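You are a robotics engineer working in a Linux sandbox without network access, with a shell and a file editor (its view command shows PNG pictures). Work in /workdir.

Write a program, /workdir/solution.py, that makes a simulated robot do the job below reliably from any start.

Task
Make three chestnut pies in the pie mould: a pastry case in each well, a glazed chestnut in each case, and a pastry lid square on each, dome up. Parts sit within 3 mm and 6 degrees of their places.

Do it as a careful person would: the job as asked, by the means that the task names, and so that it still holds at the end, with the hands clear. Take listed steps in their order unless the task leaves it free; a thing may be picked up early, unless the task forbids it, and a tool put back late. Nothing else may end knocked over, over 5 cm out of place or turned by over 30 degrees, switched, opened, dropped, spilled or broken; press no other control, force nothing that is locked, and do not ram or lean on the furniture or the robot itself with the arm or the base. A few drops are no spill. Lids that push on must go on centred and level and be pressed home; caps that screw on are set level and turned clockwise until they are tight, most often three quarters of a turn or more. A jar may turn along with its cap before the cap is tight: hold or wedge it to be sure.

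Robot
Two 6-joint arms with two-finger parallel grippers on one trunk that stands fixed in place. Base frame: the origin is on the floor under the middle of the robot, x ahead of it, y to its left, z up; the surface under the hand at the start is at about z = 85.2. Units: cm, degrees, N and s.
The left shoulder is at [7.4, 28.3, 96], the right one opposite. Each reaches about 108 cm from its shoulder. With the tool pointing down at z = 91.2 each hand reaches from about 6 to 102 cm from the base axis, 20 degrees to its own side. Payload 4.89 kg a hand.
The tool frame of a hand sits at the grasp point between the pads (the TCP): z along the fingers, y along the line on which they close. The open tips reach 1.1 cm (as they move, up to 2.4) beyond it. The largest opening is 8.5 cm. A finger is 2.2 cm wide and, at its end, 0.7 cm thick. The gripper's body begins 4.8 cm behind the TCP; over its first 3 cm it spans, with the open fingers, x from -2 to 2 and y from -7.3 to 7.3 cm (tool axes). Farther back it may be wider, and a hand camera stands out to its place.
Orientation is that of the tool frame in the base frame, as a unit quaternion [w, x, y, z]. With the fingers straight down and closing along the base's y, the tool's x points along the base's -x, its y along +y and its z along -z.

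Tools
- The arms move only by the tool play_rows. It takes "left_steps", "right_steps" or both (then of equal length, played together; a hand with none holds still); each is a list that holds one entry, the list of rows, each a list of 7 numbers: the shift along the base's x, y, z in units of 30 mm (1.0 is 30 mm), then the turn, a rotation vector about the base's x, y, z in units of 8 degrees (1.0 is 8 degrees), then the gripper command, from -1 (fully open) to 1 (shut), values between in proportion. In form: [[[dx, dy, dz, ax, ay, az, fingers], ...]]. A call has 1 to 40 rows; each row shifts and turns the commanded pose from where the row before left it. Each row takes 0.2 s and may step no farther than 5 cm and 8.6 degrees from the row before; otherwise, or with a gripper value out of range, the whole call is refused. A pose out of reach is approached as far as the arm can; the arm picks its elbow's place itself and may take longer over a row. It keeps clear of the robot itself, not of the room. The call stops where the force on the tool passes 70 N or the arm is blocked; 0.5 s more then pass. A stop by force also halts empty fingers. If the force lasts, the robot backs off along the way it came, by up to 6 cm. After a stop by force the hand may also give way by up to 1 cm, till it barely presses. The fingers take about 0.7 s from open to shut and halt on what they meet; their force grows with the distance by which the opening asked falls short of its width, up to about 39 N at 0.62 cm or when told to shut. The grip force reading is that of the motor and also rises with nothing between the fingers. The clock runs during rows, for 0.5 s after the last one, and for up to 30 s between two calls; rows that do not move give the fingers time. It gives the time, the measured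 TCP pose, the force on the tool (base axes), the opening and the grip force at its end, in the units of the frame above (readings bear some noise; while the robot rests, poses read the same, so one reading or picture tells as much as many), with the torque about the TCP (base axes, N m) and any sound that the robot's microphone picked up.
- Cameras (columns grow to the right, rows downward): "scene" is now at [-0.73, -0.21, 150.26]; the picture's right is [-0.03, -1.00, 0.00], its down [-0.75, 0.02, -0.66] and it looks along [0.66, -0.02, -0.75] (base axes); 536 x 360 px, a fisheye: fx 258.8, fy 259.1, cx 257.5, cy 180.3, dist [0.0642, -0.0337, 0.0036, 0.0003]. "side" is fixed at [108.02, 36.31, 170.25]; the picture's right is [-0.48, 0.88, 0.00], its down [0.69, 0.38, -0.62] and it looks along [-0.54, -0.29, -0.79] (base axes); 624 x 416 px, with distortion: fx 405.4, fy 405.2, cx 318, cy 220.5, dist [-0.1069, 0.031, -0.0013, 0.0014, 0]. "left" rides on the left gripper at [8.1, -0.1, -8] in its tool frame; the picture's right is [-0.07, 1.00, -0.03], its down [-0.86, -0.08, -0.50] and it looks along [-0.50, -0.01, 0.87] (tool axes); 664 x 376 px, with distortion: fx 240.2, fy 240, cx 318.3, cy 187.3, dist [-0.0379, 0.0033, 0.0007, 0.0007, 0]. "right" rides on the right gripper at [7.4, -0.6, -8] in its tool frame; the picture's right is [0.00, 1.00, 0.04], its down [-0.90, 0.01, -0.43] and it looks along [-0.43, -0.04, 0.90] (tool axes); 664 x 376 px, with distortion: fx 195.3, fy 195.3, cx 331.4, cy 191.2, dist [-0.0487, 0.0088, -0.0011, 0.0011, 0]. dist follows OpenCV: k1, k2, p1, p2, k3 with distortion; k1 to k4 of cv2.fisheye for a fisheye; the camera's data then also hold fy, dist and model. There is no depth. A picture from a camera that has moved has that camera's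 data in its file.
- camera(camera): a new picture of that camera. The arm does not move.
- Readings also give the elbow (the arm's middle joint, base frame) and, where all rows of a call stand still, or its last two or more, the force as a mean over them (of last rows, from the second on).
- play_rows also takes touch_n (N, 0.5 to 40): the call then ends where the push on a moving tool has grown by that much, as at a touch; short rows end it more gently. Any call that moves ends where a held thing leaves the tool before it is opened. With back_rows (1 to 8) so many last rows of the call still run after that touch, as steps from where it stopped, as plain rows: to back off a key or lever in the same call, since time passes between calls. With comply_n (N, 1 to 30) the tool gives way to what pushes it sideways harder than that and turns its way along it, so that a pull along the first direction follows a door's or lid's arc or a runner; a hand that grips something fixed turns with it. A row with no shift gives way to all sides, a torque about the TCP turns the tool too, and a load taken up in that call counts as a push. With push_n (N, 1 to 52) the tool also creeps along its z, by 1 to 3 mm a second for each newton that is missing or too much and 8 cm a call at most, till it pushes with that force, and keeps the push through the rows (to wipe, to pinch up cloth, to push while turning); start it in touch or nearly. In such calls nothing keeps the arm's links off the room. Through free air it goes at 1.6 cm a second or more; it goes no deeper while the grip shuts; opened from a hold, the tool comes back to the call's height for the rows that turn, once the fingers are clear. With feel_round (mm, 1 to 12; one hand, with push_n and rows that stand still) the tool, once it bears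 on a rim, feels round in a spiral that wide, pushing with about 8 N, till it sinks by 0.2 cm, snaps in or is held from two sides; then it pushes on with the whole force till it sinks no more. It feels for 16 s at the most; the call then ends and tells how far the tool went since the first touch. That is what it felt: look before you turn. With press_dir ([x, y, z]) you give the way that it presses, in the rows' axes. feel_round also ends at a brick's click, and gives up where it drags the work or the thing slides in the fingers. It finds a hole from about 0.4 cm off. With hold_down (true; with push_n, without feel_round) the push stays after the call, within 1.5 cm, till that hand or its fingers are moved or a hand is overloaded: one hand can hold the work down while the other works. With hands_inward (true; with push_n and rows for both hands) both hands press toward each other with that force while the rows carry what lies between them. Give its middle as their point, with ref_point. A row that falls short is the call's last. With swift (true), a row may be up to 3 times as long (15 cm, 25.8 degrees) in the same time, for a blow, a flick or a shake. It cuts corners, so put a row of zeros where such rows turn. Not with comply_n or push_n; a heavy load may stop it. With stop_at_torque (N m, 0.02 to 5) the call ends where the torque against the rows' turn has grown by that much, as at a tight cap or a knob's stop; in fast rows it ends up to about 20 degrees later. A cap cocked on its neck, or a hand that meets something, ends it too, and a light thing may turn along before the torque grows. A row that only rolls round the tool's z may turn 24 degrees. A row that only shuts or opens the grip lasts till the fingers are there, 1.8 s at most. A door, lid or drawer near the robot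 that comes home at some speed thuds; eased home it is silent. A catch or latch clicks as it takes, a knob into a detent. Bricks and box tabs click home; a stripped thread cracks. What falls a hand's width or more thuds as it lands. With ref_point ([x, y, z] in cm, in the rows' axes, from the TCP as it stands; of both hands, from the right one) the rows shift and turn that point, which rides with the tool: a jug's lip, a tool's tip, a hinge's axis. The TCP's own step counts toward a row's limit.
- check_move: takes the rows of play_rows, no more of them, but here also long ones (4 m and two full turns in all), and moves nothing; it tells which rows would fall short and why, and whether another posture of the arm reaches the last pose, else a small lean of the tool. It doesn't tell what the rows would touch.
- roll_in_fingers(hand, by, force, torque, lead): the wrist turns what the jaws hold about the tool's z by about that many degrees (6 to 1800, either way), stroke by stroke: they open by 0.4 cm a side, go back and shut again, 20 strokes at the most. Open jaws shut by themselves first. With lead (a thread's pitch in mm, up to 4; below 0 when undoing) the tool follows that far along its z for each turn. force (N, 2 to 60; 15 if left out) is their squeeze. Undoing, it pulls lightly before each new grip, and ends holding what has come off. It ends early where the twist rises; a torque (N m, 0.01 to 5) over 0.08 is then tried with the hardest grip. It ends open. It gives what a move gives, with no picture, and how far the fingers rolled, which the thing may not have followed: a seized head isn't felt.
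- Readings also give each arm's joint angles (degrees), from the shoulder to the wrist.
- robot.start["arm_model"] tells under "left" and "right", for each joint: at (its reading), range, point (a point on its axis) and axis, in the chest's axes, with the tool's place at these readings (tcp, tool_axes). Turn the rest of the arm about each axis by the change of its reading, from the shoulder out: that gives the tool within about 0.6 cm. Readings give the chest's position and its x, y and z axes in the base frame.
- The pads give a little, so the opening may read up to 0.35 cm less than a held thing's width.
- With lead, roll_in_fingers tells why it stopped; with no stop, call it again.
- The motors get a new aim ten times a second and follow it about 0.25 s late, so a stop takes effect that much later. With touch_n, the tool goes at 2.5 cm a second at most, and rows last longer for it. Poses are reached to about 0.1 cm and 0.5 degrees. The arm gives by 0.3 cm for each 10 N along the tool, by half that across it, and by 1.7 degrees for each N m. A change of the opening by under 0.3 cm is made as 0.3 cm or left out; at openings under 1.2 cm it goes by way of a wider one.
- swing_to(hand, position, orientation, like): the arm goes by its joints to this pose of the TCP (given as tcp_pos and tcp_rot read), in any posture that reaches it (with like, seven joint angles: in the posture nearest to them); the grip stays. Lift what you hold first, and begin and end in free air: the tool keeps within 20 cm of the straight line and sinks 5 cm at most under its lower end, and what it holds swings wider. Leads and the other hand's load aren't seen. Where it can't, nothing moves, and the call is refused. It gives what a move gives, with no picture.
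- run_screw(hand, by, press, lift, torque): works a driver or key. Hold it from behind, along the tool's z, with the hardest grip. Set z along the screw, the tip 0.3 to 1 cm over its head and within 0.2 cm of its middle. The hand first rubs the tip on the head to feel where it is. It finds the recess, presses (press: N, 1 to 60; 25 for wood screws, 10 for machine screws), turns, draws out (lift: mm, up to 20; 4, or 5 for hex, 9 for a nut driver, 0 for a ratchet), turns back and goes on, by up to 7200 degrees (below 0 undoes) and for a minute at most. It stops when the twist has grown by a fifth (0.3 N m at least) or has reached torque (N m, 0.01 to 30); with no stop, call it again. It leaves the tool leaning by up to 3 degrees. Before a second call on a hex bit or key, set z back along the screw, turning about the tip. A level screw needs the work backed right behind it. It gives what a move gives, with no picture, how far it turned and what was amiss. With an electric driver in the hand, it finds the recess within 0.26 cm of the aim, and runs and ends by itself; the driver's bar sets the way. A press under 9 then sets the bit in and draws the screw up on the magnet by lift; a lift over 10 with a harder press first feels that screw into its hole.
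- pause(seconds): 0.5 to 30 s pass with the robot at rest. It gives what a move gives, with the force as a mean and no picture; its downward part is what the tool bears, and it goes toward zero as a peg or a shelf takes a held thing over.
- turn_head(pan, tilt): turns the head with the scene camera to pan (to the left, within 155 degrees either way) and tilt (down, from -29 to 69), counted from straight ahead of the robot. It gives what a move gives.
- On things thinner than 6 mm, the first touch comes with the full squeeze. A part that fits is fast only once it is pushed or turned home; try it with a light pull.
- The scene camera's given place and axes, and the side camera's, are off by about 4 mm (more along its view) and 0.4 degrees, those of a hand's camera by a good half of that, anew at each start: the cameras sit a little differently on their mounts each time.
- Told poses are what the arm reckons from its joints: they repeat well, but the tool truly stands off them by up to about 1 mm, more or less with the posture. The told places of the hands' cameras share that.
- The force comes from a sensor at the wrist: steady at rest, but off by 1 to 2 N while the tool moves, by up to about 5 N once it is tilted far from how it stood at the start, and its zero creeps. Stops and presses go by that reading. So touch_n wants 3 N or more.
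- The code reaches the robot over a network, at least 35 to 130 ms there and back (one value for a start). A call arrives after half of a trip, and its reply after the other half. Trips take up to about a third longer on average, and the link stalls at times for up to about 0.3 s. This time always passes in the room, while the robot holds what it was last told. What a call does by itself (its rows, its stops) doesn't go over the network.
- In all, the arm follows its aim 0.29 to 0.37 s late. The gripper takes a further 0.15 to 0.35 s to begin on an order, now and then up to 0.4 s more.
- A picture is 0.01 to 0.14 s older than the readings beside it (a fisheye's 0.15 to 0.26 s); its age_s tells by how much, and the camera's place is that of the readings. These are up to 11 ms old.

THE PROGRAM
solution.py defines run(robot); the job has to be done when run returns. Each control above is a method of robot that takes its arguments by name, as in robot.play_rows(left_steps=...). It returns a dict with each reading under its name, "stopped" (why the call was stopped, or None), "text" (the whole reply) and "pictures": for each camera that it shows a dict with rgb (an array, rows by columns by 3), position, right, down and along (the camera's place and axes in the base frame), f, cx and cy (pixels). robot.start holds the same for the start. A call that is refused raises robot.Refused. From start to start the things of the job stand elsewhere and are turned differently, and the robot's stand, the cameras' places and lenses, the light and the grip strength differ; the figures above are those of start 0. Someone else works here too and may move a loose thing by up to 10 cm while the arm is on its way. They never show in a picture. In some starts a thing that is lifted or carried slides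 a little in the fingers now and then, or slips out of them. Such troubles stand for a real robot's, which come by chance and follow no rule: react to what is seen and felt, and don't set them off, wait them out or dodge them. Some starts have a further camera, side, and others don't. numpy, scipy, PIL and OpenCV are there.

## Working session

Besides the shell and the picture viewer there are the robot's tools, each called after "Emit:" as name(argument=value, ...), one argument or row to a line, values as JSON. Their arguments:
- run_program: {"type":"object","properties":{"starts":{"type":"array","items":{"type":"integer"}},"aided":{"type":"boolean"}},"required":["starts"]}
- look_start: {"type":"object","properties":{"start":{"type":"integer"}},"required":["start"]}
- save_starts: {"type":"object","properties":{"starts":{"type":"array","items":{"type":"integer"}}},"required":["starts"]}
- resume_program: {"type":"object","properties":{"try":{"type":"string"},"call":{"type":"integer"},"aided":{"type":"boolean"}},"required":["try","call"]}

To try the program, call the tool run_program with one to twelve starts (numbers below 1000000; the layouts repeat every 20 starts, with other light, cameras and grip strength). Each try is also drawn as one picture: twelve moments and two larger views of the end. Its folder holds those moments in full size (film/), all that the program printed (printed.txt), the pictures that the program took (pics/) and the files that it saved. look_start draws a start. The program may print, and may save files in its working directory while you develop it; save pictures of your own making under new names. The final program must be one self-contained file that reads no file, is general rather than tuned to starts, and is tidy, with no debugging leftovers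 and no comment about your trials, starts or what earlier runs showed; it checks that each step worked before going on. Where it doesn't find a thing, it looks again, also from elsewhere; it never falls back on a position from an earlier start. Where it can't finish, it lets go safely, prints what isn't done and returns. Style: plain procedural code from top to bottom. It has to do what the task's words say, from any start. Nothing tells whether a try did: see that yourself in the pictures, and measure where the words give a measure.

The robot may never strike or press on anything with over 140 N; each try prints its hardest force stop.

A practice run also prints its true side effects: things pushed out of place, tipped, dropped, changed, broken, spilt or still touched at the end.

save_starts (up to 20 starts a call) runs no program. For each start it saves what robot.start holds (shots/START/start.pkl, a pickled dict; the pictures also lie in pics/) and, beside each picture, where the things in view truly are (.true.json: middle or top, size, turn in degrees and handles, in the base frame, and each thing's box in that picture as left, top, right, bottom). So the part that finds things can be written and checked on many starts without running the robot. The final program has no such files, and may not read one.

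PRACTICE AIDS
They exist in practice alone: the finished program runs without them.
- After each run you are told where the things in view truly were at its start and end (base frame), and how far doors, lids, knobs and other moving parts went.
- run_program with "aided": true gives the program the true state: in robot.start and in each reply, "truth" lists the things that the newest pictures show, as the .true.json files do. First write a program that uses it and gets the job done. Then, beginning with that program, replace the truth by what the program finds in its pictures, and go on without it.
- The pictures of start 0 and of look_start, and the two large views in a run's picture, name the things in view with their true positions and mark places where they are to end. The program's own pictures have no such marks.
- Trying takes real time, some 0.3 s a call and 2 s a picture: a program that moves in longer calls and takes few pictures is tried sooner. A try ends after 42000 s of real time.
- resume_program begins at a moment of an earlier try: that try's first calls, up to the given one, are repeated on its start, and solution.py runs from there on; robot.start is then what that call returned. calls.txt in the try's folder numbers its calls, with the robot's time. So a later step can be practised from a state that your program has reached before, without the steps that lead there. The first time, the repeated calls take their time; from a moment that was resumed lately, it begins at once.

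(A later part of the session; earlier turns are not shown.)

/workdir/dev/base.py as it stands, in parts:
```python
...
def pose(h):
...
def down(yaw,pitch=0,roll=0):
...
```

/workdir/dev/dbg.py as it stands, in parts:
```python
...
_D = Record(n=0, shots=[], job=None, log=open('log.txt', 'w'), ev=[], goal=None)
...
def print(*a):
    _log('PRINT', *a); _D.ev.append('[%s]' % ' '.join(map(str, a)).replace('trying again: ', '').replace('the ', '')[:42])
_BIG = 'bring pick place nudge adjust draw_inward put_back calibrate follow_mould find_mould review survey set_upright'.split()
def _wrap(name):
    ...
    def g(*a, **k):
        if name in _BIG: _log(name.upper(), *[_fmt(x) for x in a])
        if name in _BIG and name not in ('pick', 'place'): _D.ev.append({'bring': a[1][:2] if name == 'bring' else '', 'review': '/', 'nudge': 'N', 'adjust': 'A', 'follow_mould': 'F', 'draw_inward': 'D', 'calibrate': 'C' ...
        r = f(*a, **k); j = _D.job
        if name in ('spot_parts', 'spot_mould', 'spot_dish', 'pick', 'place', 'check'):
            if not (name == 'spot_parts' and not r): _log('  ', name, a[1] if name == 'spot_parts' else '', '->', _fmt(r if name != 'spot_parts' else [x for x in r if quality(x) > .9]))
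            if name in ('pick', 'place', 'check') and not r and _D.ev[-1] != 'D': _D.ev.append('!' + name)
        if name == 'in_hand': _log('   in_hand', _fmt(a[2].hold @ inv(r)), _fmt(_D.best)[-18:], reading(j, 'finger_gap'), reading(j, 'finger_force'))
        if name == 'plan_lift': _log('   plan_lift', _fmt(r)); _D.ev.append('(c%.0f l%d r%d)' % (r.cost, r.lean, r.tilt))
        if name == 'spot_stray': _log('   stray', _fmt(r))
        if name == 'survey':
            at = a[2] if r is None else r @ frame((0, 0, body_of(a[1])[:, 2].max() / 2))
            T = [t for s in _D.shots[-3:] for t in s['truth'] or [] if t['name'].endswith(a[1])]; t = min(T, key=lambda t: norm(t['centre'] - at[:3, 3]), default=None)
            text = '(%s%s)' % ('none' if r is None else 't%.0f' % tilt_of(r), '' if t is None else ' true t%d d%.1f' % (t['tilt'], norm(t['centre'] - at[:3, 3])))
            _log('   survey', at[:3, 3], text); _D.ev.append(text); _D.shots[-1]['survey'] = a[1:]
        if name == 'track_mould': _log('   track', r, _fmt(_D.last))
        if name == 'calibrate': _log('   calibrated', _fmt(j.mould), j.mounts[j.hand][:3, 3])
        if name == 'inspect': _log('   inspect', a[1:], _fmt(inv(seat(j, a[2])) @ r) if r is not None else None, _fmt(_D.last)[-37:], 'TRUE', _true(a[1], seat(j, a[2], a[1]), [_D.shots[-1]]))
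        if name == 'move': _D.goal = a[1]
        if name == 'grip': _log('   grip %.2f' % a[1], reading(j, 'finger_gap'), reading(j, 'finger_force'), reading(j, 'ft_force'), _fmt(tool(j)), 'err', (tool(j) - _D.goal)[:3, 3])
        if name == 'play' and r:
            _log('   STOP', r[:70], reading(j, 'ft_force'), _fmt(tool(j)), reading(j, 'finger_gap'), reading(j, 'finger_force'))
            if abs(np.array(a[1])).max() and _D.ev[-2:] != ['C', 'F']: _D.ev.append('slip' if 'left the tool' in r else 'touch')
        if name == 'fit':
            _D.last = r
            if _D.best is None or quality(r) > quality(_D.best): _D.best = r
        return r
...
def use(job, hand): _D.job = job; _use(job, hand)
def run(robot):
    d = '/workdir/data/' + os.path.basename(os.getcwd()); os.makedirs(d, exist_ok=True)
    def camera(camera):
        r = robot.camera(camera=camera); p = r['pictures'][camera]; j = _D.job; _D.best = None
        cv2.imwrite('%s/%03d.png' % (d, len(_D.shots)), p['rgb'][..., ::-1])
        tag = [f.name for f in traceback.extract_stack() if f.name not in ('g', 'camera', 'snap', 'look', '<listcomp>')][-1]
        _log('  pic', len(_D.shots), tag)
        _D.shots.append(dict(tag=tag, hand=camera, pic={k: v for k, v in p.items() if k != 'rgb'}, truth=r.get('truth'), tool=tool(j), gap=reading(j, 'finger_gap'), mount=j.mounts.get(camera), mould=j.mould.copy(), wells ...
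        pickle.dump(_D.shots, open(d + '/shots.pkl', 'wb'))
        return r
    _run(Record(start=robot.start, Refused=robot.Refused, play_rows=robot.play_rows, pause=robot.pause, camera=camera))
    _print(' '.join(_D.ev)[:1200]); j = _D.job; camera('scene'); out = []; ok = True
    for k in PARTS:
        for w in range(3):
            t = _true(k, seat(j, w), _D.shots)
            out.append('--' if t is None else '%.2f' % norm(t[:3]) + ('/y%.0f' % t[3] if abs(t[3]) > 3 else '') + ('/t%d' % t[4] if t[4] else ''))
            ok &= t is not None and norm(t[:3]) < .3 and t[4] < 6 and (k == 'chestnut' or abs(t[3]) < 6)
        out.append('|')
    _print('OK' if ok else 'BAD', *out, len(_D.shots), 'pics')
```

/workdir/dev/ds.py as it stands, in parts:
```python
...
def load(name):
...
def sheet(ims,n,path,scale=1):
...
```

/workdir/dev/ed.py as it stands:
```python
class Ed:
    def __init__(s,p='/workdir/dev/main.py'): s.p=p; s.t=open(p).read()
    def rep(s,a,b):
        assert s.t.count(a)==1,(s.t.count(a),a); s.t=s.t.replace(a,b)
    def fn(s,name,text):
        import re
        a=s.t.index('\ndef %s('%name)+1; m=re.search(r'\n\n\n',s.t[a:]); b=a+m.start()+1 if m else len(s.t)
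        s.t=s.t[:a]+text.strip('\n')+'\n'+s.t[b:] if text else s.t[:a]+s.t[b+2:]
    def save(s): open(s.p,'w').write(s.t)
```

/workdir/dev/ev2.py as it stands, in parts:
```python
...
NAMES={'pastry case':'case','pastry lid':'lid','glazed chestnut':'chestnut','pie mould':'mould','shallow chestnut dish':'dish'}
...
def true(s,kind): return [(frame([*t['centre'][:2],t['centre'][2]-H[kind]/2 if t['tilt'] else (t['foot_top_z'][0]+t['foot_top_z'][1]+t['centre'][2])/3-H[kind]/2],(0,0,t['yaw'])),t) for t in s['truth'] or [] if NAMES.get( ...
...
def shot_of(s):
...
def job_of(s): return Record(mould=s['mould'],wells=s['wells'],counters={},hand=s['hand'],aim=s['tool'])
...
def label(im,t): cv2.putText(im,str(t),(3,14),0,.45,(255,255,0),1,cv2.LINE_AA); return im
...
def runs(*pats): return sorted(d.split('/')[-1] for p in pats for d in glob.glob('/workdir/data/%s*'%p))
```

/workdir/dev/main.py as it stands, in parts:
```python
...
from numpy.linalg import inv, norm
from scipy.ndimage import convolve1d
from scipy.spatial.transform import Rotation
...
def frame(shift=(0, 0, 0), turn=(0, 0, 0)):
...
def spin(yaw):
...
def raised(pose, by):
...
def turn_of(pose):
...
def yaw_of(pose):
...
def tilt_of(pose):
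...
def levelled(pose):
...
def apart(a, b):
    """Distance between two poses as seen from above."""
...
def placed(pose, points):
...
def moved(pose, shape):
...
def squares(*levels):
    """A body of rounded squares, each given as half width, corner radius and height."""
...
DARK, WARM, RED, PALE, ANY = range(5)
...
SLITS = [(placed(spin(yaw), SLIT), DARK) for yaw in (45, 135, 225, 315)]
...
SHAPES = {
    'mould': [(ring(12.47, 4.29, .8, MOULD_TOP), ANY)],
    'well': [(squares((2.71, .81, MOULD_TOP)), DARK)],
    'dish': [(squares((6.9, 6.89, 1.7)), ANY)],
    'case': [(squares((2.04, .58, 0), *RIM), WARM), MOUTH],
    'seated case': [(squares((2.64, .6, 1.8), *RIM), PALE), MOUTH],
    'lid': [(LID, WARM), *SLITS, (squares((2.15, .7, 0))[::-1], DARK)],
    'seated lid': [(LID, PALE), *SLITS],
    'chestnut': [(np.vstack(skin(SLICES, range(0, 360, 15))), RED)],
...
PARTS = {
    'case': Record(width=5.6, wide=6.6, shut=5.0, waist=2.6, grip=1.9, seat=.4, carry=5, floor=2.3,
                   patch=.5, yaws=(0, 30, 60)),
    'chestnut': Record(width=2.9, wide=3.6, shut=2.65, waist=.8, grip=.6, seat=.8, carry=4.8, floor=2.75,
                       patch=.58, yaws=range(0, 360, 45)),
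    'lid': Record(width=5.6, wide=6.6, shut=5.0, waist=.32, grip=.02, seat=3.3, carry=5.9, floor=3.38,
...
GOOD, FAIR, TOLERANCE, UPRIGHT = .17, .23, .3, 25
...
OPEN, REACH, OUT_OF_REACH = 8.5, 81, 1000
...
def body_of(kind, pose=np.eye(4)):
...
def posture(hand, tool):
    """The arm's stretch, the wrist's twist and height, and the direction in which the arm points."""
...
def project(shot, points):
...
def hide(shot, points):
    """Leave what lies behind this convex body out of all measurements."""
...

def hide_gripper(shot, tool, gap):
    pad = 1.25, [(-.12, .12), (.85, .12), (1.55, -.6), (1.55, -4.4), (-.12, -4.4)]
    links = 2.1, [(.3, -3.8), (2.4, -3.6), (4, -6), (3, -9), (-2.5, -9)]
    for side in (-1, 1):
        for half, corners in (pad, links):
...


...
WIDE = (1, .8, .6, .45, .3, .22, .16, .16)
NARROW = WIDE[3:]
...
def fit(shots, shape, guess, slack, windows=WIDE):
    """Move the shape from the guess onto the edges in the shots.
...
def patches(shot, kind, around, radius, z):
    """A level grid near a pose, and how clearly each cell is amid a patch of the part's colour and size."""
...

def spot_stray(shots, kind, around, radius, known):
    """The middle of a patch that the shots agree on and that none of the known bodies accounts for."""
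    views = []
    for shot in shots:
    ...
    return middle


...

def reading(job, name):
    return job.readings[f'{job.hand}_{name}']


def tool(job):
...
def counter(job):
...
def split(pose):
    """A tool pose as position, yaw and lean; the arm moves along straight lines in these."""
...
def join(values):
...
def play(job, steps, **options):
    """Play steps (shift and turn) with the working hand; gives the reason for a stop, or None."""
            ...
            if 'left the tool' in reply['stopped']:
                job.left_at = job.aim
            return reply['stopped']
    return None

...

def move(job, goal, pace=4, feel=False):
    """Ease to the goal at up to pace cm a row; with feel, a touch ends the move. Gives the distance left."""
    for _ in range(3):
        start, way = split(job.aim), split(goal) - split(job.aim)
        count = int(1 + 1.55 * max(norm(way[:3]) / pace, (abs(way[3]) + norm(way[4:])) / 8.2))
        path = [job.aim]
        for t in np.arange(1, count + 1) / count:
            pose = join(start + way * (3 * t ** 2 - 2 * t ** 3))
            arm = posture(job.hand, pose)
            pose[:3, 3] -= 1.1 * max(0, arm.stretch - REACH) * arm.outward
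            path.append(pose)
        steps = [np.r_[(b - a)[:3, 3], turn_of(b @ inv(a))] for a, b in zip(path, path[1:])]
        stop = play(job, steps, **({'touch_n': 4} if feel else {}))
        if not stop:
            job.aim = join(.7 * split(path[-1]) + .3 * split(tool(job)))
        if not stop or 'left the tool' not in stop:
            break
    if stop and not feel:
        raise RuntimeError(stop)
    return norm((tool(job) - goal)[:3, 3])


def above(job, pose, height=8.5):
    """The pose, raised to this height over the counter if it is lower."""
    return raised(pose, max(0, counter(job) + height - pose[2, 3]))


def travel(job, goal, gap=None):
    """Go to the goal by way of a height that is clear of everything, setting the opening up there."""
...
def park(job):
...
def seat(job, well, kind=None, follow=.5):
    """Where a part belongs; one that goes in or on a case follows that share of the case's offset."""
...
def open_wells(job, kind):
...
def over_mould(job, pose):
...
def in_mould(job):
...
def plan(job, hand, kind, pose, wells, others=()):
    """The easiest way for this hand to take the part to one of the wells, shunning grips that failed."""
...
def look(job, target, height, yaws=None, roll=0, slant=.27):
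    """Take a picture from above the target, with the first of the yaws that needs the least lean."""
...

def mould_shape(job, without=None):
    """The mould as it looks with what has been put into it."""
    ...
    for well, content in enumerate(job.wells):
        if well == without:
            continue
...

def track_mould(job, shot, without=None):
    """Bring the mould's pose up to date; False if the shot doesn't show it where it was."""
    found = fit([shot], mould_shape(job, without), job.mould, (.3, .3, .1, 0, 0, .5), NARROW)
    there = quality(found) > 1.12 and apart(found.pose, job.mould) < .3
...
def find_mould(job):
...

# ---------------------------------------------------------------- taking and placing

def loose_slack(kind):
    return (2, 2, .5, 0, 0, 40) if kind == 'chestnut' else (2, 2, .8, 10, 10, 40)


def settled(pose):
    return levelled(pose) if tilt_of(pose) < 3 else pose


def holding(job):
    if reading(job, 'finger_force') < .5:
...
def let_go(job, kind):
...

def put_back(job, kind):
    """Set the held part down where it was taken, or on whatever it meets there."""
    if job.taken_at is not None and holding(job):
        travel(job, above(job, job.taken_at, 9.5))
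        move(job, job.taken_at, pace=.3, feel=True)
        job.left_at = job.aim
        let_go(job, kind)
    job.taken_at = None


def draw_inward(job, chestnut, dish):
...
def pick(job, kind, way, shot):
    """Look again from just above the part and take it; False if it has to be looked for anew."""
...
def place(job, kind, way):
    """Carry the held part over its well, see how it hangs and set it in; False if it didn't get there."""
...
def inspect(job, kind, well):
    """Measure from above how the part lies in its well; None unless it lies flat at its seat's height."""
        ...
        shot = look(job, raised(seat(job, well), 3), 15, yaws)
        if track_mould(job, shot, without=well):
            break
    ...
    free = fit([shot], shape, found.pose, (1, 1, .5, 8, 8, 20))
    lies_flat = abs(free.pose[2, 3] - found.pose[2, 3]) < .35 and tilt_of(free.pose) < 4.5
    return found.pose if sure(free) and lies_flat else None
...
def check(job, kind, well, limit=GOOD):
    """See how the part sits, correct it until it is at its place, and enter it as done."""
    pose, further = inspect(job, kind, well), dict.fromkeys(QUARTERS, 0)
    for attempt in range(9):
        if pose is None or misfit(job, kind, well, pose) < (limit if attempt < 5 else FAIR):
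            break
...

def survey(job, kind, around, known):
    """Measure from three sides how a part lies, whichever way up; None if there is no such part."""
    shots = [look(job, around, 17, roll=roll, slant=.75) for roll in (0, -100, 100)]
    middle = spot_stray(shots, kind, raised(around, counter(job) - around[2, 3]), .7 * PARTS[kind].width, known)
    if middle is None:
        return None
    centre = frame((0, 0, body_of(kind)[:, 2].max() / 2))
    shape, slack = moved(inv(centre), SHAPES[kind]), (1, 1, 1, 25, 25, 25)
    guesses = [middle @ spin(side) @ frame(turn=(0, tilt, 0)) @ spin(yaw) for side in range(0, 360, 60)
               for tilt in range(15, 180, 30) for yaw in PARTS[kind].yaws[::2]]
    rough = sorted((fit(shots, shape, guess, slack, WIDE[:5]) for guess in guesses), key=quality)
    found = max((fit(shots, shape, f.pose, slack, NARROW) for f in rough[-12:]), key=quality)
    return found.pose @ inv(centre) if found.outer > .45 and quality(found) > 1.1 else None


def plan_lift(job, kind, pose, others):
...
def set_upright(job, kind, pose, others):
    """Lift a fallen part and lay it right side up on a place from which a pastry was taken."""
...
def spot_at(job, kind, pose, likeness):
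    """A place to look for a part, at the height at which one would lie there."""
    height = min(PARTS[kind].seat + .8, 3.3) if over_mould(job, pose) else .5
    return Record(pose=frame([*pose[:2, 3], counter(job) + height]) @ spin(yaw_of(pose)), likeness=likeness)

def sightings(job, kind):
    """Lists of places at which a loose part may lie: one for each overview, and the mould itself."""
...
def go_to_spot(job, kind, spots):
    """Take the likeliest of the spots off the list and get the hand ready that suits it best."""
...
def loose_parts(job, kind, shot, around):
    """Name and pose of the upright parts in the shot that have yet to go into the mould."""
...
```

View /workdir/v/a.png

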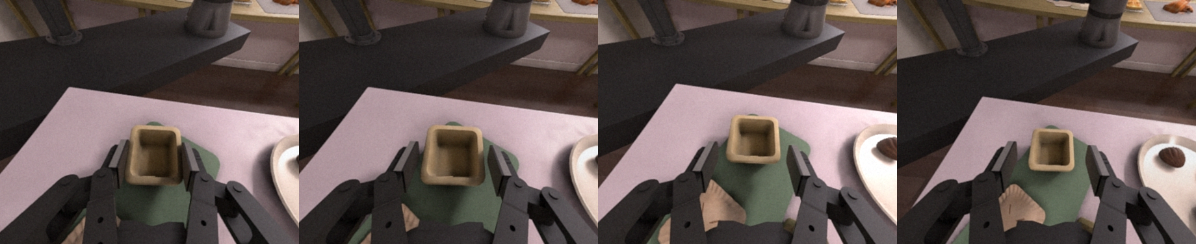

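```bash
cd /workdir/dev; python - <<'E'
from ed import *
e=Ed()
e.rep("*SLITS, (squares((2.15, .7, 0))[::-1], DARK)],","*SLITS],")
e.rep("from scipy.ndimage import convolve1d","from scipy.ndimage import binary_propagation, convolve1d")
e.fn('spot_stray','''
def unexplained(shot, kind, known):
    """The shot without the known bodies and without stretches of the part's colour that run out of view."""
    view = Record(**{**vars(shot), 'free': shot.free.copy()})
    for body in known:
        hide(view, body + .08 * (body - body.mean(0)))
    coloured = (shot.maps[SHAPES[kind][0][1]] * view.free > .1)
    border = cv2.erode(shot.free, np.ones((3, 3)), borderValue=0) == 0
    view.free[binary_propagation(border & coloured, mask=coloured)] = 0
    return view


def spot_stray(shots, kind, around, radius):
    """The middle of the clearest patch of the part's colour that the shots agree on, just above a pose."""
    best, middle = .25, None
    for rise in np.arange(.5, 5, .5):
        grids, scores = zip(*(patches(shot, kind, around, radius, around[2, 3] + rise) for shot in shots))
        score = np.mean(scores, 0) - .02 * abs(rise - 2)
        if score.max() > best:
            best, middle = score.max(), frame(grids[0].reshape(-1, 3)[score.argmax()])
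    return middle
''')
e.save()
E
python t28.py 031_414:21 031_414:23; cat > t40.py <<'E'
# stray search in high pictures (follow_mould, overviews, bring), known from truth
from ev2 import *; import sys
ims=[]; tot=0
for n in runs(*sys.argv[1:]):
    for s in load(n)[:140]:
        if s['tag'] not in('follow_mould','bring') : continue
        sh=shot_of(s); z=s['mould'][2,3]; h=sh.eye[2,3]-z; at=frame([*placed(s['tool'],(8-.3*h,0,h-8))[:2],z]); tot+=1
        known=[body_of(k,T) for k in('case','lid') for T,t in true(s,k)]+[body_of('case',T) for T,t in true(s,'chestnut')]
        r=spot_stray([unexplained(sh,'lid',known)],'lid',at,12)
        if r is not None and min([apart(r,T) for k in('case','lid') for T,t in true(s,k) if t['tilt']]+[99])>5:
            u=project(sh,r[:3,3]); A=np.c_[.75*np.eye(2),75-.75*u]; im=cv2.warpAffine(s['pic']['rgb'],A,(150,150)); cv2.circle(im,(75,75),3,(0,255,0)); ims.append(label(im,n[-3:]+':%d'%s['i']))
print(tot,len(ims)); sheet(ims[:24] or [np.zeros((9,9,3))],8,'/workdir/v/a.png')
E
python t40.py 031 027; python - <<'E'
import cv2,numpy as np
a=cv2.imread('/workdir/v/a.png'); b=cv2.imread('/workdir/v/t28.png'); w=max(a.shape[1],b.shape[1])
cv2.imwrite('/workdir/v/b.png',np.vstack([np.pad(x,((0,0),(0,w-x.shape[1]),(0,0))) for x in (b,a)]))
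E
```

```text
031_414:21 case 0 P-T None M-Mt [ 0.05  0.04 -0.1 ] before [ 0.06  0.01 -0.1 ] -0.02
031_414:23 case 0 P-T None M-Mt [ 0.06  0.05 -0.1 ] before [ 0.05  0.04 -0.1 ] -0.03
372 0
```

View /workdir/v/b.png

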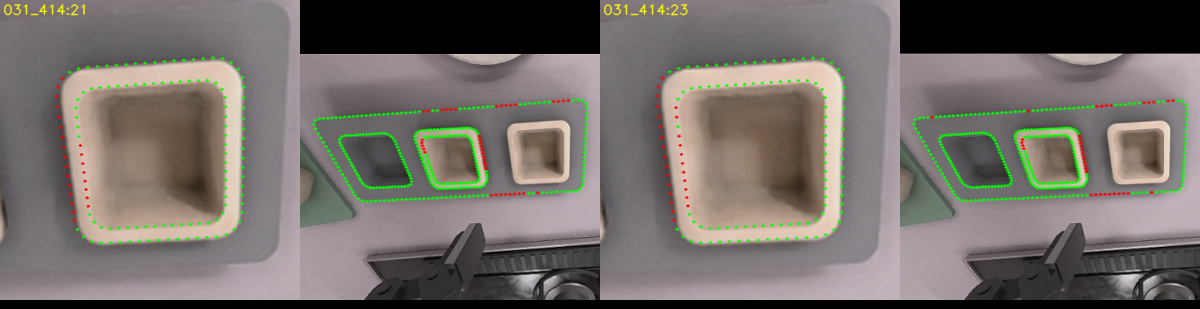

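```bash
cd /workdir/dev; python - <<'E'
from ev2 import *
T=set()
for n in runs('02','03'):
    try: S=pickle.load(open('/workdir/data/%s/shots.pkl'%n,'rb'))
    except Exception: continue
    T|={t['tilt'] for s in S for t in s['truth'] or [] if t['name'] in NAMES}
print(sorted(T)[:12])
S=pickle.load(open('/workdir/data/031_start414/shots.pkl','rb'))
print([t for t in S[21]['truth'] if t['name']=='pastry case'])
E
```

```text
[0, 1, 2, 3, 4, 5, 6, 7, 8, 9, 10, 11]
[{'name': 'pastry case', 'centre': [74.3, -20.0, 86.1], 'size': [5.6, 5.6, 2.9], 'yaw': -41.0, 'tilt': 0, 'foot_top_z': [84.7, 87.6]}, {'name': 'pastry case', 'centre': [71.2, 8.8, 85.9], 'size': [5.6, 5.6, 2.9], 'yaw': 3.0, 'tilt': 0, 'foot_top_z': [84.5, 87.4]}, {'name': 'pastry case', 'centre': [71.7, 0.6, 85.9], 'size': [5.6, 5.6, 2.9], 'yaw': -177.0, 'tilt': 0, 'foot_top_z': [84.5, 87.4]}]
```

```bash
cd /workdir/dev; grep -h "inspect ('case'\|inspect ('lid'" ../runs/0{27,31}*/log.txt | sed -E 's/.*\(.(case|lid).*t([0-9.]+)> o([0-9.]+) i([0-9.]+).*/\1 \2 \3 \4/' | sort -k2 -n | tail -6; python - <<'E'
from ed import *
e=Ed()
e.rep("tilt_of(free.pose) < 4.5","tilt_of(free.pose) < 6.5")
e.fn('move','''
def move(job, goal, pace=4, feel=False):
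    """Ease to the goal at up to pace cm a row; with feel, a touch ends the move. Gives the distance left."""
    for _ in range(3):
        start, way = split(job.aim), split(goal) - split(job.aim)
        count = int(1 + 1.55 * max(norm(way[:3]) / pace, (abs(way[3]) + norm(way[4:])) / 8.2))
        path = [job.aim]
        for t in np.arange(1, count + 1) / count:
            pose = join(start + way * (3 * t ** 2 - 2 * t ** 3))
            arm = posture(job.hand, pose)
            pose[:3, 3] -= 1.1 * max(0, arm.stretch - REACH) * arm.outward
            path.append(pose)
        steps = [np.r_[(b - a)[:3, 3], turn_of(b @ inv(a))] for a, b in zip(path, path[1:])]
        stop = play(job, steps, **({'touch_n': 4} if feel else {}))
        if stop and 'left the tool' not in stop:
            if not feel:
                raise RuntimeError(stop)
            break
        error = inv(path[-1]) @ tool(job)
        if not stop and norm(error[:3, 3]) < .4 and norm(turn_of(error)) < 2:
            job.aim = join(.7 * split(path[-1]) + .3 * split(tool(job)))
            break
        job.aim = tool(job)
    return norm((tool(job) - goal)[:3, 3])
''')
e.rep("job.left_at = job.aim\n            return reply","job.left_at = frame(-2.5 * np.mean(steps, 0)[:3]) @ job.aim\n            return reply")
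e.fn('survey','''
def survey(job, kind, around, known):
    """Measure from three sides how a part lies, whichever way up; None if there is no such part."""
    shots = [look(job, around, 17, roll=roll, slant=.7) for roll in (0, -100, 100)]
    middle = spot_stray([without(shot, known) for shot in shots], kind, on_counter(job, around), .7 * PARTS[kind].width)
    if middle is None:
        return None
    centre = frame((0, 0, body_of(kind)[:, 2].max() / 2))
    shape, slack = moved(inv(centre), SHAPES[kind]), (1, 1, 1, 25, 25, 25)
    guesses = [middle @ spin(side) @ frame(turn=(0, tilt, 0)) @ spin(yaw)
               for side, tilt, yaw in product(range(0, 360, 60), range(0, 180, 32), PARTS[kind].yaws[::2])]
    rough = sorted((fit(shots, shape, guess, slack, WIDE[:5]) for guess in guesses), key=quality)
    found = max((fit(shots, shape, f.pose, slack, NARROW) for f in rough[-12:]), key=quality)
    return found.pose @ inv(centre) if found.outer > .45 and max(found.outer, found.inner) > .68 else None
''')
e.fn('unexplained','''
def hide_surroundings(shot, tint, known):
    """The shot without the known bodies and without stretches of the tint that run out of view."""
    view = without(shot, known)
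    tinted = shot.maps[tint] * view.free > .1
    border = cv2.erode(shot.free, np.ones((3, 3)), borderValue=0) == 0
    view.free[binary_propagation(border & tinted, mask=tinted)] = 0
    return view
''')
e.rep('''def hide_gripper(''','''def without(shot, bodies):
    """A copy of the shot with these bodies, and a little around them, hidden."""
    view = Record(**{**vars(shot), 'free': shot.free.copy()})
    for body in bodies:
        hide(view, body + .08 * (body - body.mean(0)))
    return view


def hide_gripper(''')
e.t=e.t.replace("def mould_shape(job, without=None)","def mould_shape(job, but=None)").replace("if well == without:","if well == but:").replace("def track_mould(job, shot, without=None)","def track_mould(job, shot, but=None)").replace("mould_shape(job, without)","mould_shape(job, but)").replace("without=well","but=well")
e.rep('''def travel(job''','''def on_counter(job, pose):
    return frame([*pose[:2, 3], counter(job)]) @ spin(yaw_of(pose))


def travel(job''')
e.rep("Record(pose=frame([*pose[:2, 3], counter(job) + height]) @ spin(yaw_of(pose)), likeness=likeness)","Record(pose=raised(on_counter(job, pose), height), likeness=likeness)")
e.save()
E
sed -n '/^# -* the job/,$p' main.py
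```

```text
lid 3.2 0.78 0.92
case 3.3 0.97 0.95
case 3.4 0.97 0.96
case 4.8 0.94 0.89
case 4.9 0.94 0.89
case 6.2 0.70 0.40
# ---------------------------------------------------------------- the job

def spot_at(job, kind, pose, likeness):
    """A place to look for a part, at the height at which one would lie there."""
    height = min(PARTS[kind].seat + .8, 3.3) if over_mould(job, pose) else .5
    return Record(pose=raised(on_counter(job, pose), height), likeness=likeness)


def sightings(job, kind):
    """Lists of places at which a loose part may lie: one for each overview, and the mould itself."""
    for count, shot in enumerate(overviews(job)):
        found = spot_parts(shot, kind, frame((58, 10, counter(job) + .5)), 58, (2, 2, 0, 0, 0, 40))
        spots = [spot_at(job, kind, f.pose, f.inner if kind == 'case' else f.outer - .2)
                 for f in found if f.outer > .33 and not over_mould(job, f.pose)]
        yield [spot for spot in spots if spot.likeness > .2]
        if count == 0:
            yield [spot_at(job, kind, seat(job, well), 1) for well in range(3)]


def go_to_spot(job, kind, spots):
    """Take the likeliest of the spots off the list and get the hand ready that suits it best."""
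    best = max(spot.likeness for spot in spots)
    _, index, hand = min((plan(job, hand, kind, spot.pose, open_wells(job, kind)).cost + 5 * (hand != job.hand)
                          + 5 * (hand not in job.counters), index, hand)
                         for index, spot in enumerate(spots) if spot.likeness > best - .15 for hand in SIDE)
    use(job, hand)
    if hand not in job.counters:
        calibrate(job)
    job.mould[2, 3] = counter(job)
    return spots.pop(index)


def loose_parts(job, kind, shot, around):
    """Name and pose of the upright parts in the shot that have yet to go into the mould."""
    near = [(name, settled(found.pose)) for name in list(PARTS)[list(PARTS).index(kind):]
            for found in spot_parts(shot, name, around, 14, loose_slack(name))
            if sure(found) and tilt_of(found.pose) < UPRIGHT]
    done = [job.mould @ content[kind] for content in job.wells if kind in content]
    return [(name, pose) for name, pose in near if all(apart(pose, other) > 2 for other in done)]


def bring(job, kind, spots):
    """Take a close look at one of the spots; set a fallen part there upright, or bring one to a well."""
    spot, wells = go_to_spot(job, kind, spots), open_wells(job, kind)
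    shot = look(job, spot.pose, 21)
    near, ways = loose_parts(job, kind, shot, spot.pose), []
    for name, pose in near:
        if name == kind:
            others = [body_of(what, other) for what, other in near if apart(other, pose) > 2]
            under = [well for well in wells if apart(pose, seat(job, well)) < 2]
            ways.append(plan(job, job.hand, kind, pose, under or wells, others))
    way = min(ways, key=lambda way: way.cost + .3 * apart(way.pose, spot.pose) - 100 * over_mould(job, way.pose),
              default=None)
    spots[:] = [other for other in spots if all(apart(other.pose, seen.pose) > 2.5 for seen in ways)]
    spots += [spot_at(job, kind, seen.pose, 1) for seen in ways if seen is not way]
    if (way is None or job.slipped == kind) and rescue(job, kind, shot, spot.pose, near, way):
        spots += [spot_at(job, kind, way.pose, 1)] if way else []
    elif way:
        job.left_at = way.pose
        done = apart(way.pose, seat(job, way.well)) < .9 and check(job, kind, way.well)
        if not done and way.cost < OUT_OF_REACH:
            done = pick(job, kind, way, shot) and place(job, kind, way) and check(job, kind, way.well)
        if done:
            job.left_at = None


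def rescue(job, kind, shot, around, near, way):
    """Set a fallen part in the shot upright; False if there is none. A chestnut looks alike from all sides."""
    suspect = way.pose if way and kind == 'chestnut' else None
    known = [body_of(name, pose) for name, pose in near if pose is not suspect] + in_mould(job)
    if suspect is None:
        suspect = spot_stray([shot], kind, raised(around, counter(job) - around[2, 3]), 14, known)
    pose = None if suspect is None else survey(job, kind, suspect, known)
    if pose is None or (kind == 'chestnut' and tilt_of(pose) < UPRIGHT):
        return False
    job.left_at = pose
    set_upright(job, kind, pose, known)
    return True


def fill(job, kind, spots):
    """Give each well that is ready for it a part of this kind, looking at these spots first."""
    search, failures = sightings(job, kind), 0
    while open_wells(job, kind) and failures < 25:
        wanted, job.left_at = len(open_wells(job, kind)), None
        try:
            if not job.mould_seen:
                find_mould(job)
            while job.mould_seen and spots == []:
                spots = next(search, None)
            if not job.mould_seen or spots is None:
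                return
            bring(job, kind, spots)
        except (RuntimeError, job.robot.Refused) as trouble:
            print('trying again:', trouble)
            put_back(job, kind)
        if job.left_at is not None:
            spots.append(spot_at(job, kind, job.left_at, 1 + over_mould(job, job.left_at)))
        failures += 1
        if len(open_wells(job, kind)) < wanted:
            search, failures = sightings(job, kind), 0


def review(job, kind):
    """Check the parts of this kind once more; gives the spots of those that no longer sit right."""
    spots = []
    for well, content in enumerate(job.wells):
        if content.pop(kind, None) is not None:
            try:
                check(job, kind, well, FAIR)
            except (RuntimeError, job.robot.Refused) as trouble:
                print('trying again:', trouble)
            if kind not in content:
                spots.append(spot_at(job, kind, seat(job, well), 2))
    return spots


def run(robot):
    job = Record(robot=robot, readings=dict(robot.start), hand=None, parked=True, gap=OPEN, aim=None,
                 taken_at=None, left_at=None, slipped=None, failed_grips=[], cleared=[],
                 mounts={hand: np.eye(4) for hand in SIDE}, counters={},
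                 mould=frame((60, 10, COUNTER_GUESS)), mould_seen=False, wells=[{}, {}, {}])
    job.mould_search = overviews(job)
    try:
        use(job, 'right')
        use(job, 'left')
        for kind in PARTS:
            fill(job, kind, [])
            fill(job, kind, review(job, kind))
        park(job)
    except (RuntimeError, robot.Refused) as trouble:
        print('giving up:', trouble)
    for well, content in enumerate(job.wells):
        for kind in PARTS:
            if kind not in content:
                print(f'not done: no {kind} at its place in well {well + 1}')
            elif misfit(job, kind, well, job.mould @ content[kind]) > TOLERANCE:
                print(f'not done: the {kind} in well {well + 1} is off its place')
```

```bash
cd /workdir/dev; python - <<'E'
from ed import *
e=Ed()
e.fn('bring','''
def bring(job, kind, spots):
    """Take a close look at one of the spots; set a fallen part there upright, or bring one to a well."""
    spot, wells = go_to_spot(job, kind, spots), open_wells(job, kind)
    shot = look(job, spot.pose, 21)
    near, ways = loose_parts(job, kind, shot, spot.pose), []
    for name, pose in near:
        if name == kind:
            under = [well for well in wells if apart(pose, seat(job, well)) < 2]
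            ways.append(plan(job, job.hand, kind, pose, under or wells, neighbours(near, pose)))
    way = min(ways, key=lambda way: way.cost + .3 * apart(way.pose, spot.pose) - 100 * over_mould(job, way.pose),
              default=None)
    spots[:] = [other for other in spots if all(apart(other.pose, seen.pose) > 2.5 for seen in ways)]
    spots += [spot_at(job, kind, seen.pose, 1) for seen in ways if seen is not way]
    if way is None or job.slipped == kind:
        # From above, a chestnut looks much the same whichever way up it lies.
        suspects = [way.pose] if way and kind == 'chestnut' else strays(job, kind, spot.pose, near)
        if any(rescue(job, kind, suspect, neighbours(near, suspect)) for suspect in suspects):
            return
    if way:
        deliver(job, kind, way, shot)


def deliver(job, kind, way, shot):
    """Get the part to its place. One that goes missing on the way may have fallen into any well."""
    job.left_at = way.pose
    done = apart(way.pose, seat(job, way.well)) < .9 and check(job, kind, way.well)
    if not done and way.cost < OUT_OF_REACH and pick(job, kind, way, shot):
        wells = [way.well] if place(job, kind, way) else open_wells(job, kind)
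        done = any(check(job, kind, well) for well in wells)
        job.slipped = job.slipped if done else kind
    if done:
        job.left_at = None
''')
e.fn('rescue','')
lp=e.t[e.t.index('def loose_parts('):e.t.index('def bring(')]
e.fn('loose_parts','')
e.rep('''# ---------------------------------------------------------------- taking and placing

def loose_slack(kind):
    return (2, 2, .5, 0, 0, 40) if kind == 'chestnut' else (2, 2, .8, 10, 10, 40)


def settled(pose):
    return levelled(pose) if tilt_of(pose) < 3 else pose


''','''def loose_slack(kind):
    return (2, 2, .5, 0, 0, 40) if kind == 'chestnut' else (2, 2, .8, 10, 10, 40)


def settled(pose):
    return levelled(pose) if tilt_of(pose) < 3 else pose


'''+lp+'''def neighbours(near, pose):
    return [body_of(name, other) for name, other in near if apart(other, pose) > 2]


# ---------------------------------------------------------------- taking and placing

''')
e.rep('''def survey(''','''def strays(job, kind, around, near):
    """The patches of the part's colour near a pose that no part that lies as it should accounts for."""
    shot, found = look(job, around, 32, slant=.33), []
    known = in_mould(job) + [body_of(name, pose) for name, pose in near + loose_parts(job, kind, shot, around)]
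    view = hide_surroundings(shot, SHAPES[kind][0][1], known)
    while len(found) < 3 and (middle := spot_stray([view], kind, on_counter(job, around), 13)) is not None:
        found.append(middle)
        view = without(view, [body_of(kind, raised(middle, -1))])
    return found


def survey(''')
e.rep('''

# ---------------------------------------------------------------- the job
''','''

def rescue(job, kind, suspect, others):
    """Set the part at this place upright; False if there is none, or only a chestnut that lies well."""
    pose = survey(job, kind, suspect, others + in_mould(job))
    # An upright chestnut fits as well squarely upside down, but it can't come to rest so.
    if pose is None or (kind == 'chestnut' and not 15 < tilt_of(pose) < 168):
        return False
    job.left_at = pose
    set_upright(job, kind, pose, others)
    if kind == 'lid' and over_mould(job, pose):
        for well in open_wells(job, kind):
            check(job, 'chestnut', well, FAIR)
    return True


# ---------------------------------------------------------------- the job
''')
e.rep('''def reading(job''','''def attempt(job, action, *arguments):
    """Carry out an action; if something goes wrong, say what and give None."""
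    try:
        return action(job, *arguments)
    except (RuntimeError, job.robot.Refused) as trouble:
        print('trouble:', trouble)
        return None


def reading(job''')
e.fn('put_back','''
def put_back(job, kind):
    """Set the held part down where it was taken, or on whatever it meets on the way down."""
    if job.taken_at is not None and holding(job):
        attempt(job, travel, above(job, job.taken_at, 10))
        move(job, raised(job.aim, (job.taken_at - job.aim)[2, 3]), pace=.3, feel=True)
        job.left_at = job.aim
        let_go(job, kind)
    job.taken_at = None
''')
e.fn('fill','''
def next_step(job, kind, spots, search):
    """Find what is needed and work on one spot; True if there is nowhere left to look."""
    if not job.mould_seen:
        find_mould(job)
    if job.mould_seen and not spots:
        spots += next(filter(None, search), [])
    if not job.mould_seen or not spots:
        return True
    bring(job, kind, spots)
    return False


def fill(job, kind, spots):
    """Give each well that is ready for it a part of this kind, looking at these spots first."""
    search, steps = sightings(job, kind), 0
    while open_wells(job, kind) and steps < 30:
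        wanted, job.left_at = len(open_wells(job, kind)), None
        if attempt(job, next_step, kind, spots, search):
            return
        if job.taken_at is not None:
            job.slipped = kind
            attempt(job, put_back, kind)
        if job.left_at is not None:
            spots.append(spot_at(job, kind, job.left_at, 1 + (job.slipped == kind)))
        steps += 1
        if len(open_wells(job, kind)) < wanted:
            search, steps = sightings(job, kind), 0
''')
e.fn('review','''
def review(job, kind):
    """Check the parts of this kind once more; gives the spots of those that no longer sit right."""
    spots = []
    for well, content in enumerate(job.wells):
        if content.pop(kind, None) is not None and not attempt(job, check, kind, well, FAIR):
            spots.append(spot_at(job, kind, seat(job, well), 2))
    return spots
''')
e.rep('''    try:
        use(job, 'right')
        use(job, 'left')
        for kind in PARTS:
            fill(job, kind, [])
            fill(job, kind, review(job, kind))
        park(job)
    except (RuntimeError, robot.Refused) as trouble:
        print('giving up:', trouble)
''','''    use(job, 'right')
    attempt(job, use, 'left')
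    for kind in PARTS:
        fill(job, kind, [])
        fill(job, kind, review(job, kind))
    attempt(job, park)
''')
e.rep("for attempt in range(9):","for count in range(9):"); e.rep("if attempt < 5","if count < 5")
e.rep("""if spot.likeness > .2]
""","""if spot.likeness > .2 or count > 0]
""")
e.save()
e=Ed('/workdir/dev/dbg.py'); e.rep("'trying again: '","'trouble: '"); e.rep("[:42])","[:24])"); e.rep("'<listcomp>')","'<listcomp>', '<genexpr>')"); e.rep("name[:4].upper()","{'put_back': '', 'survey': 'S', 'set_upright': 'U'}.get(name, name)"); e.rep("' '.join(_D.ev)[:1200]","' '.join(filter(None, _D.ev)).replace(' (', '(').replace('touch', 'T').replace(' !place', '')[:1000]"); e.save()
E
cat > t41.py <<'E'
# first inspection after each placing, from the logs
import re,glob,sys,numpy as np,collections
np.set_printoptions(precision=2,suppress=True)
R=collections.defaultdict(list)
for f in sorted(g for p in sys.argv[1:] for g in glob.glob('/workdir/runs/%s*/log.txt'%p)):
    h=None
    for l in open(f):
        m=re.search(r'in_hand <(\S+) (\S+) (\S+)',l)
        if m: h=[float(x) for x in m.groups()]
        m=re.search(r"inspect \('(\w+)', \d\) <(\S+) (\S+) .*TRUE \[\s*(\S+)\s+(\S+)",l)
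        if m and h: R[m[1]].append(h+[float(x) for x in m.groups()[1:]]); h=None
for k,A in R.items():
    A=np.array(A); print(k,len(A),'in hand',A[:,:3].mean(0),A[:,:3].std(0),'seen rms',np.sqrt((A[:,3:5]**2).mean(0)),'true rms',np.sqrt((A[:,5:]**2).mean(0)),'max',abs(A[:,5:]).max(0))
E
python t41.py 028 029 030 031
cat > t42.py <<'E'
# inspections for a part that is not there
from ev2 import *; import sys
last={}; _fit=main.fit
def fit2(*a): last['f']=_fit(*a); return last['f']
main.fit=fit2; main.follow_mould=lambda *a:0; Q=[]
for n in runs(*sys.argv[1:]):
    c=0
    for s in load(n):
        if s['tag']!='inspect': continue
        j=job_of(s); p=placed(s['tool'],(4,0,9)); w=min(range(3),key=lambda w:norm(seat(j,w)[:3,3]-p))
        if len(j.wells[w])!=1 or c>12: continue
        sh=shot_of(s); main.look=lambda *a:sh; c+=1
        P=main.inspect(j,'lid',w); Q.append((P is not None,last['f'].outer,last['f'].inner))
print(len(Q),np.percentile(Q,(50,95,100),axis=0))
E
python t42.py 027 031
```

```text
lid 15 in hand [ 0.06 -0.01 -0.13] [0.07 0.01 0.07] seen rms [0.06 0.06] true rms [0.09 0.1 ] max [0.2  0.25]
case 12 in hand [ 0.01 -0.   -0.12] [0.06 0.01 0.15] seen rms [0.05 0.04] true rms [0.06 0.05] max [0.13 0.1 ]
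chestnut 12 in hand [-0.02  0.01  0.03] [0.06 0.03 0.08] seen rms [0.4  0.27] true rms [0.43 0.27] max [0.62 0.45]
148 [[0.   0.95 0.29]
 [0.   0.98 0.43]
 [0.   0.99 0.52]]
```

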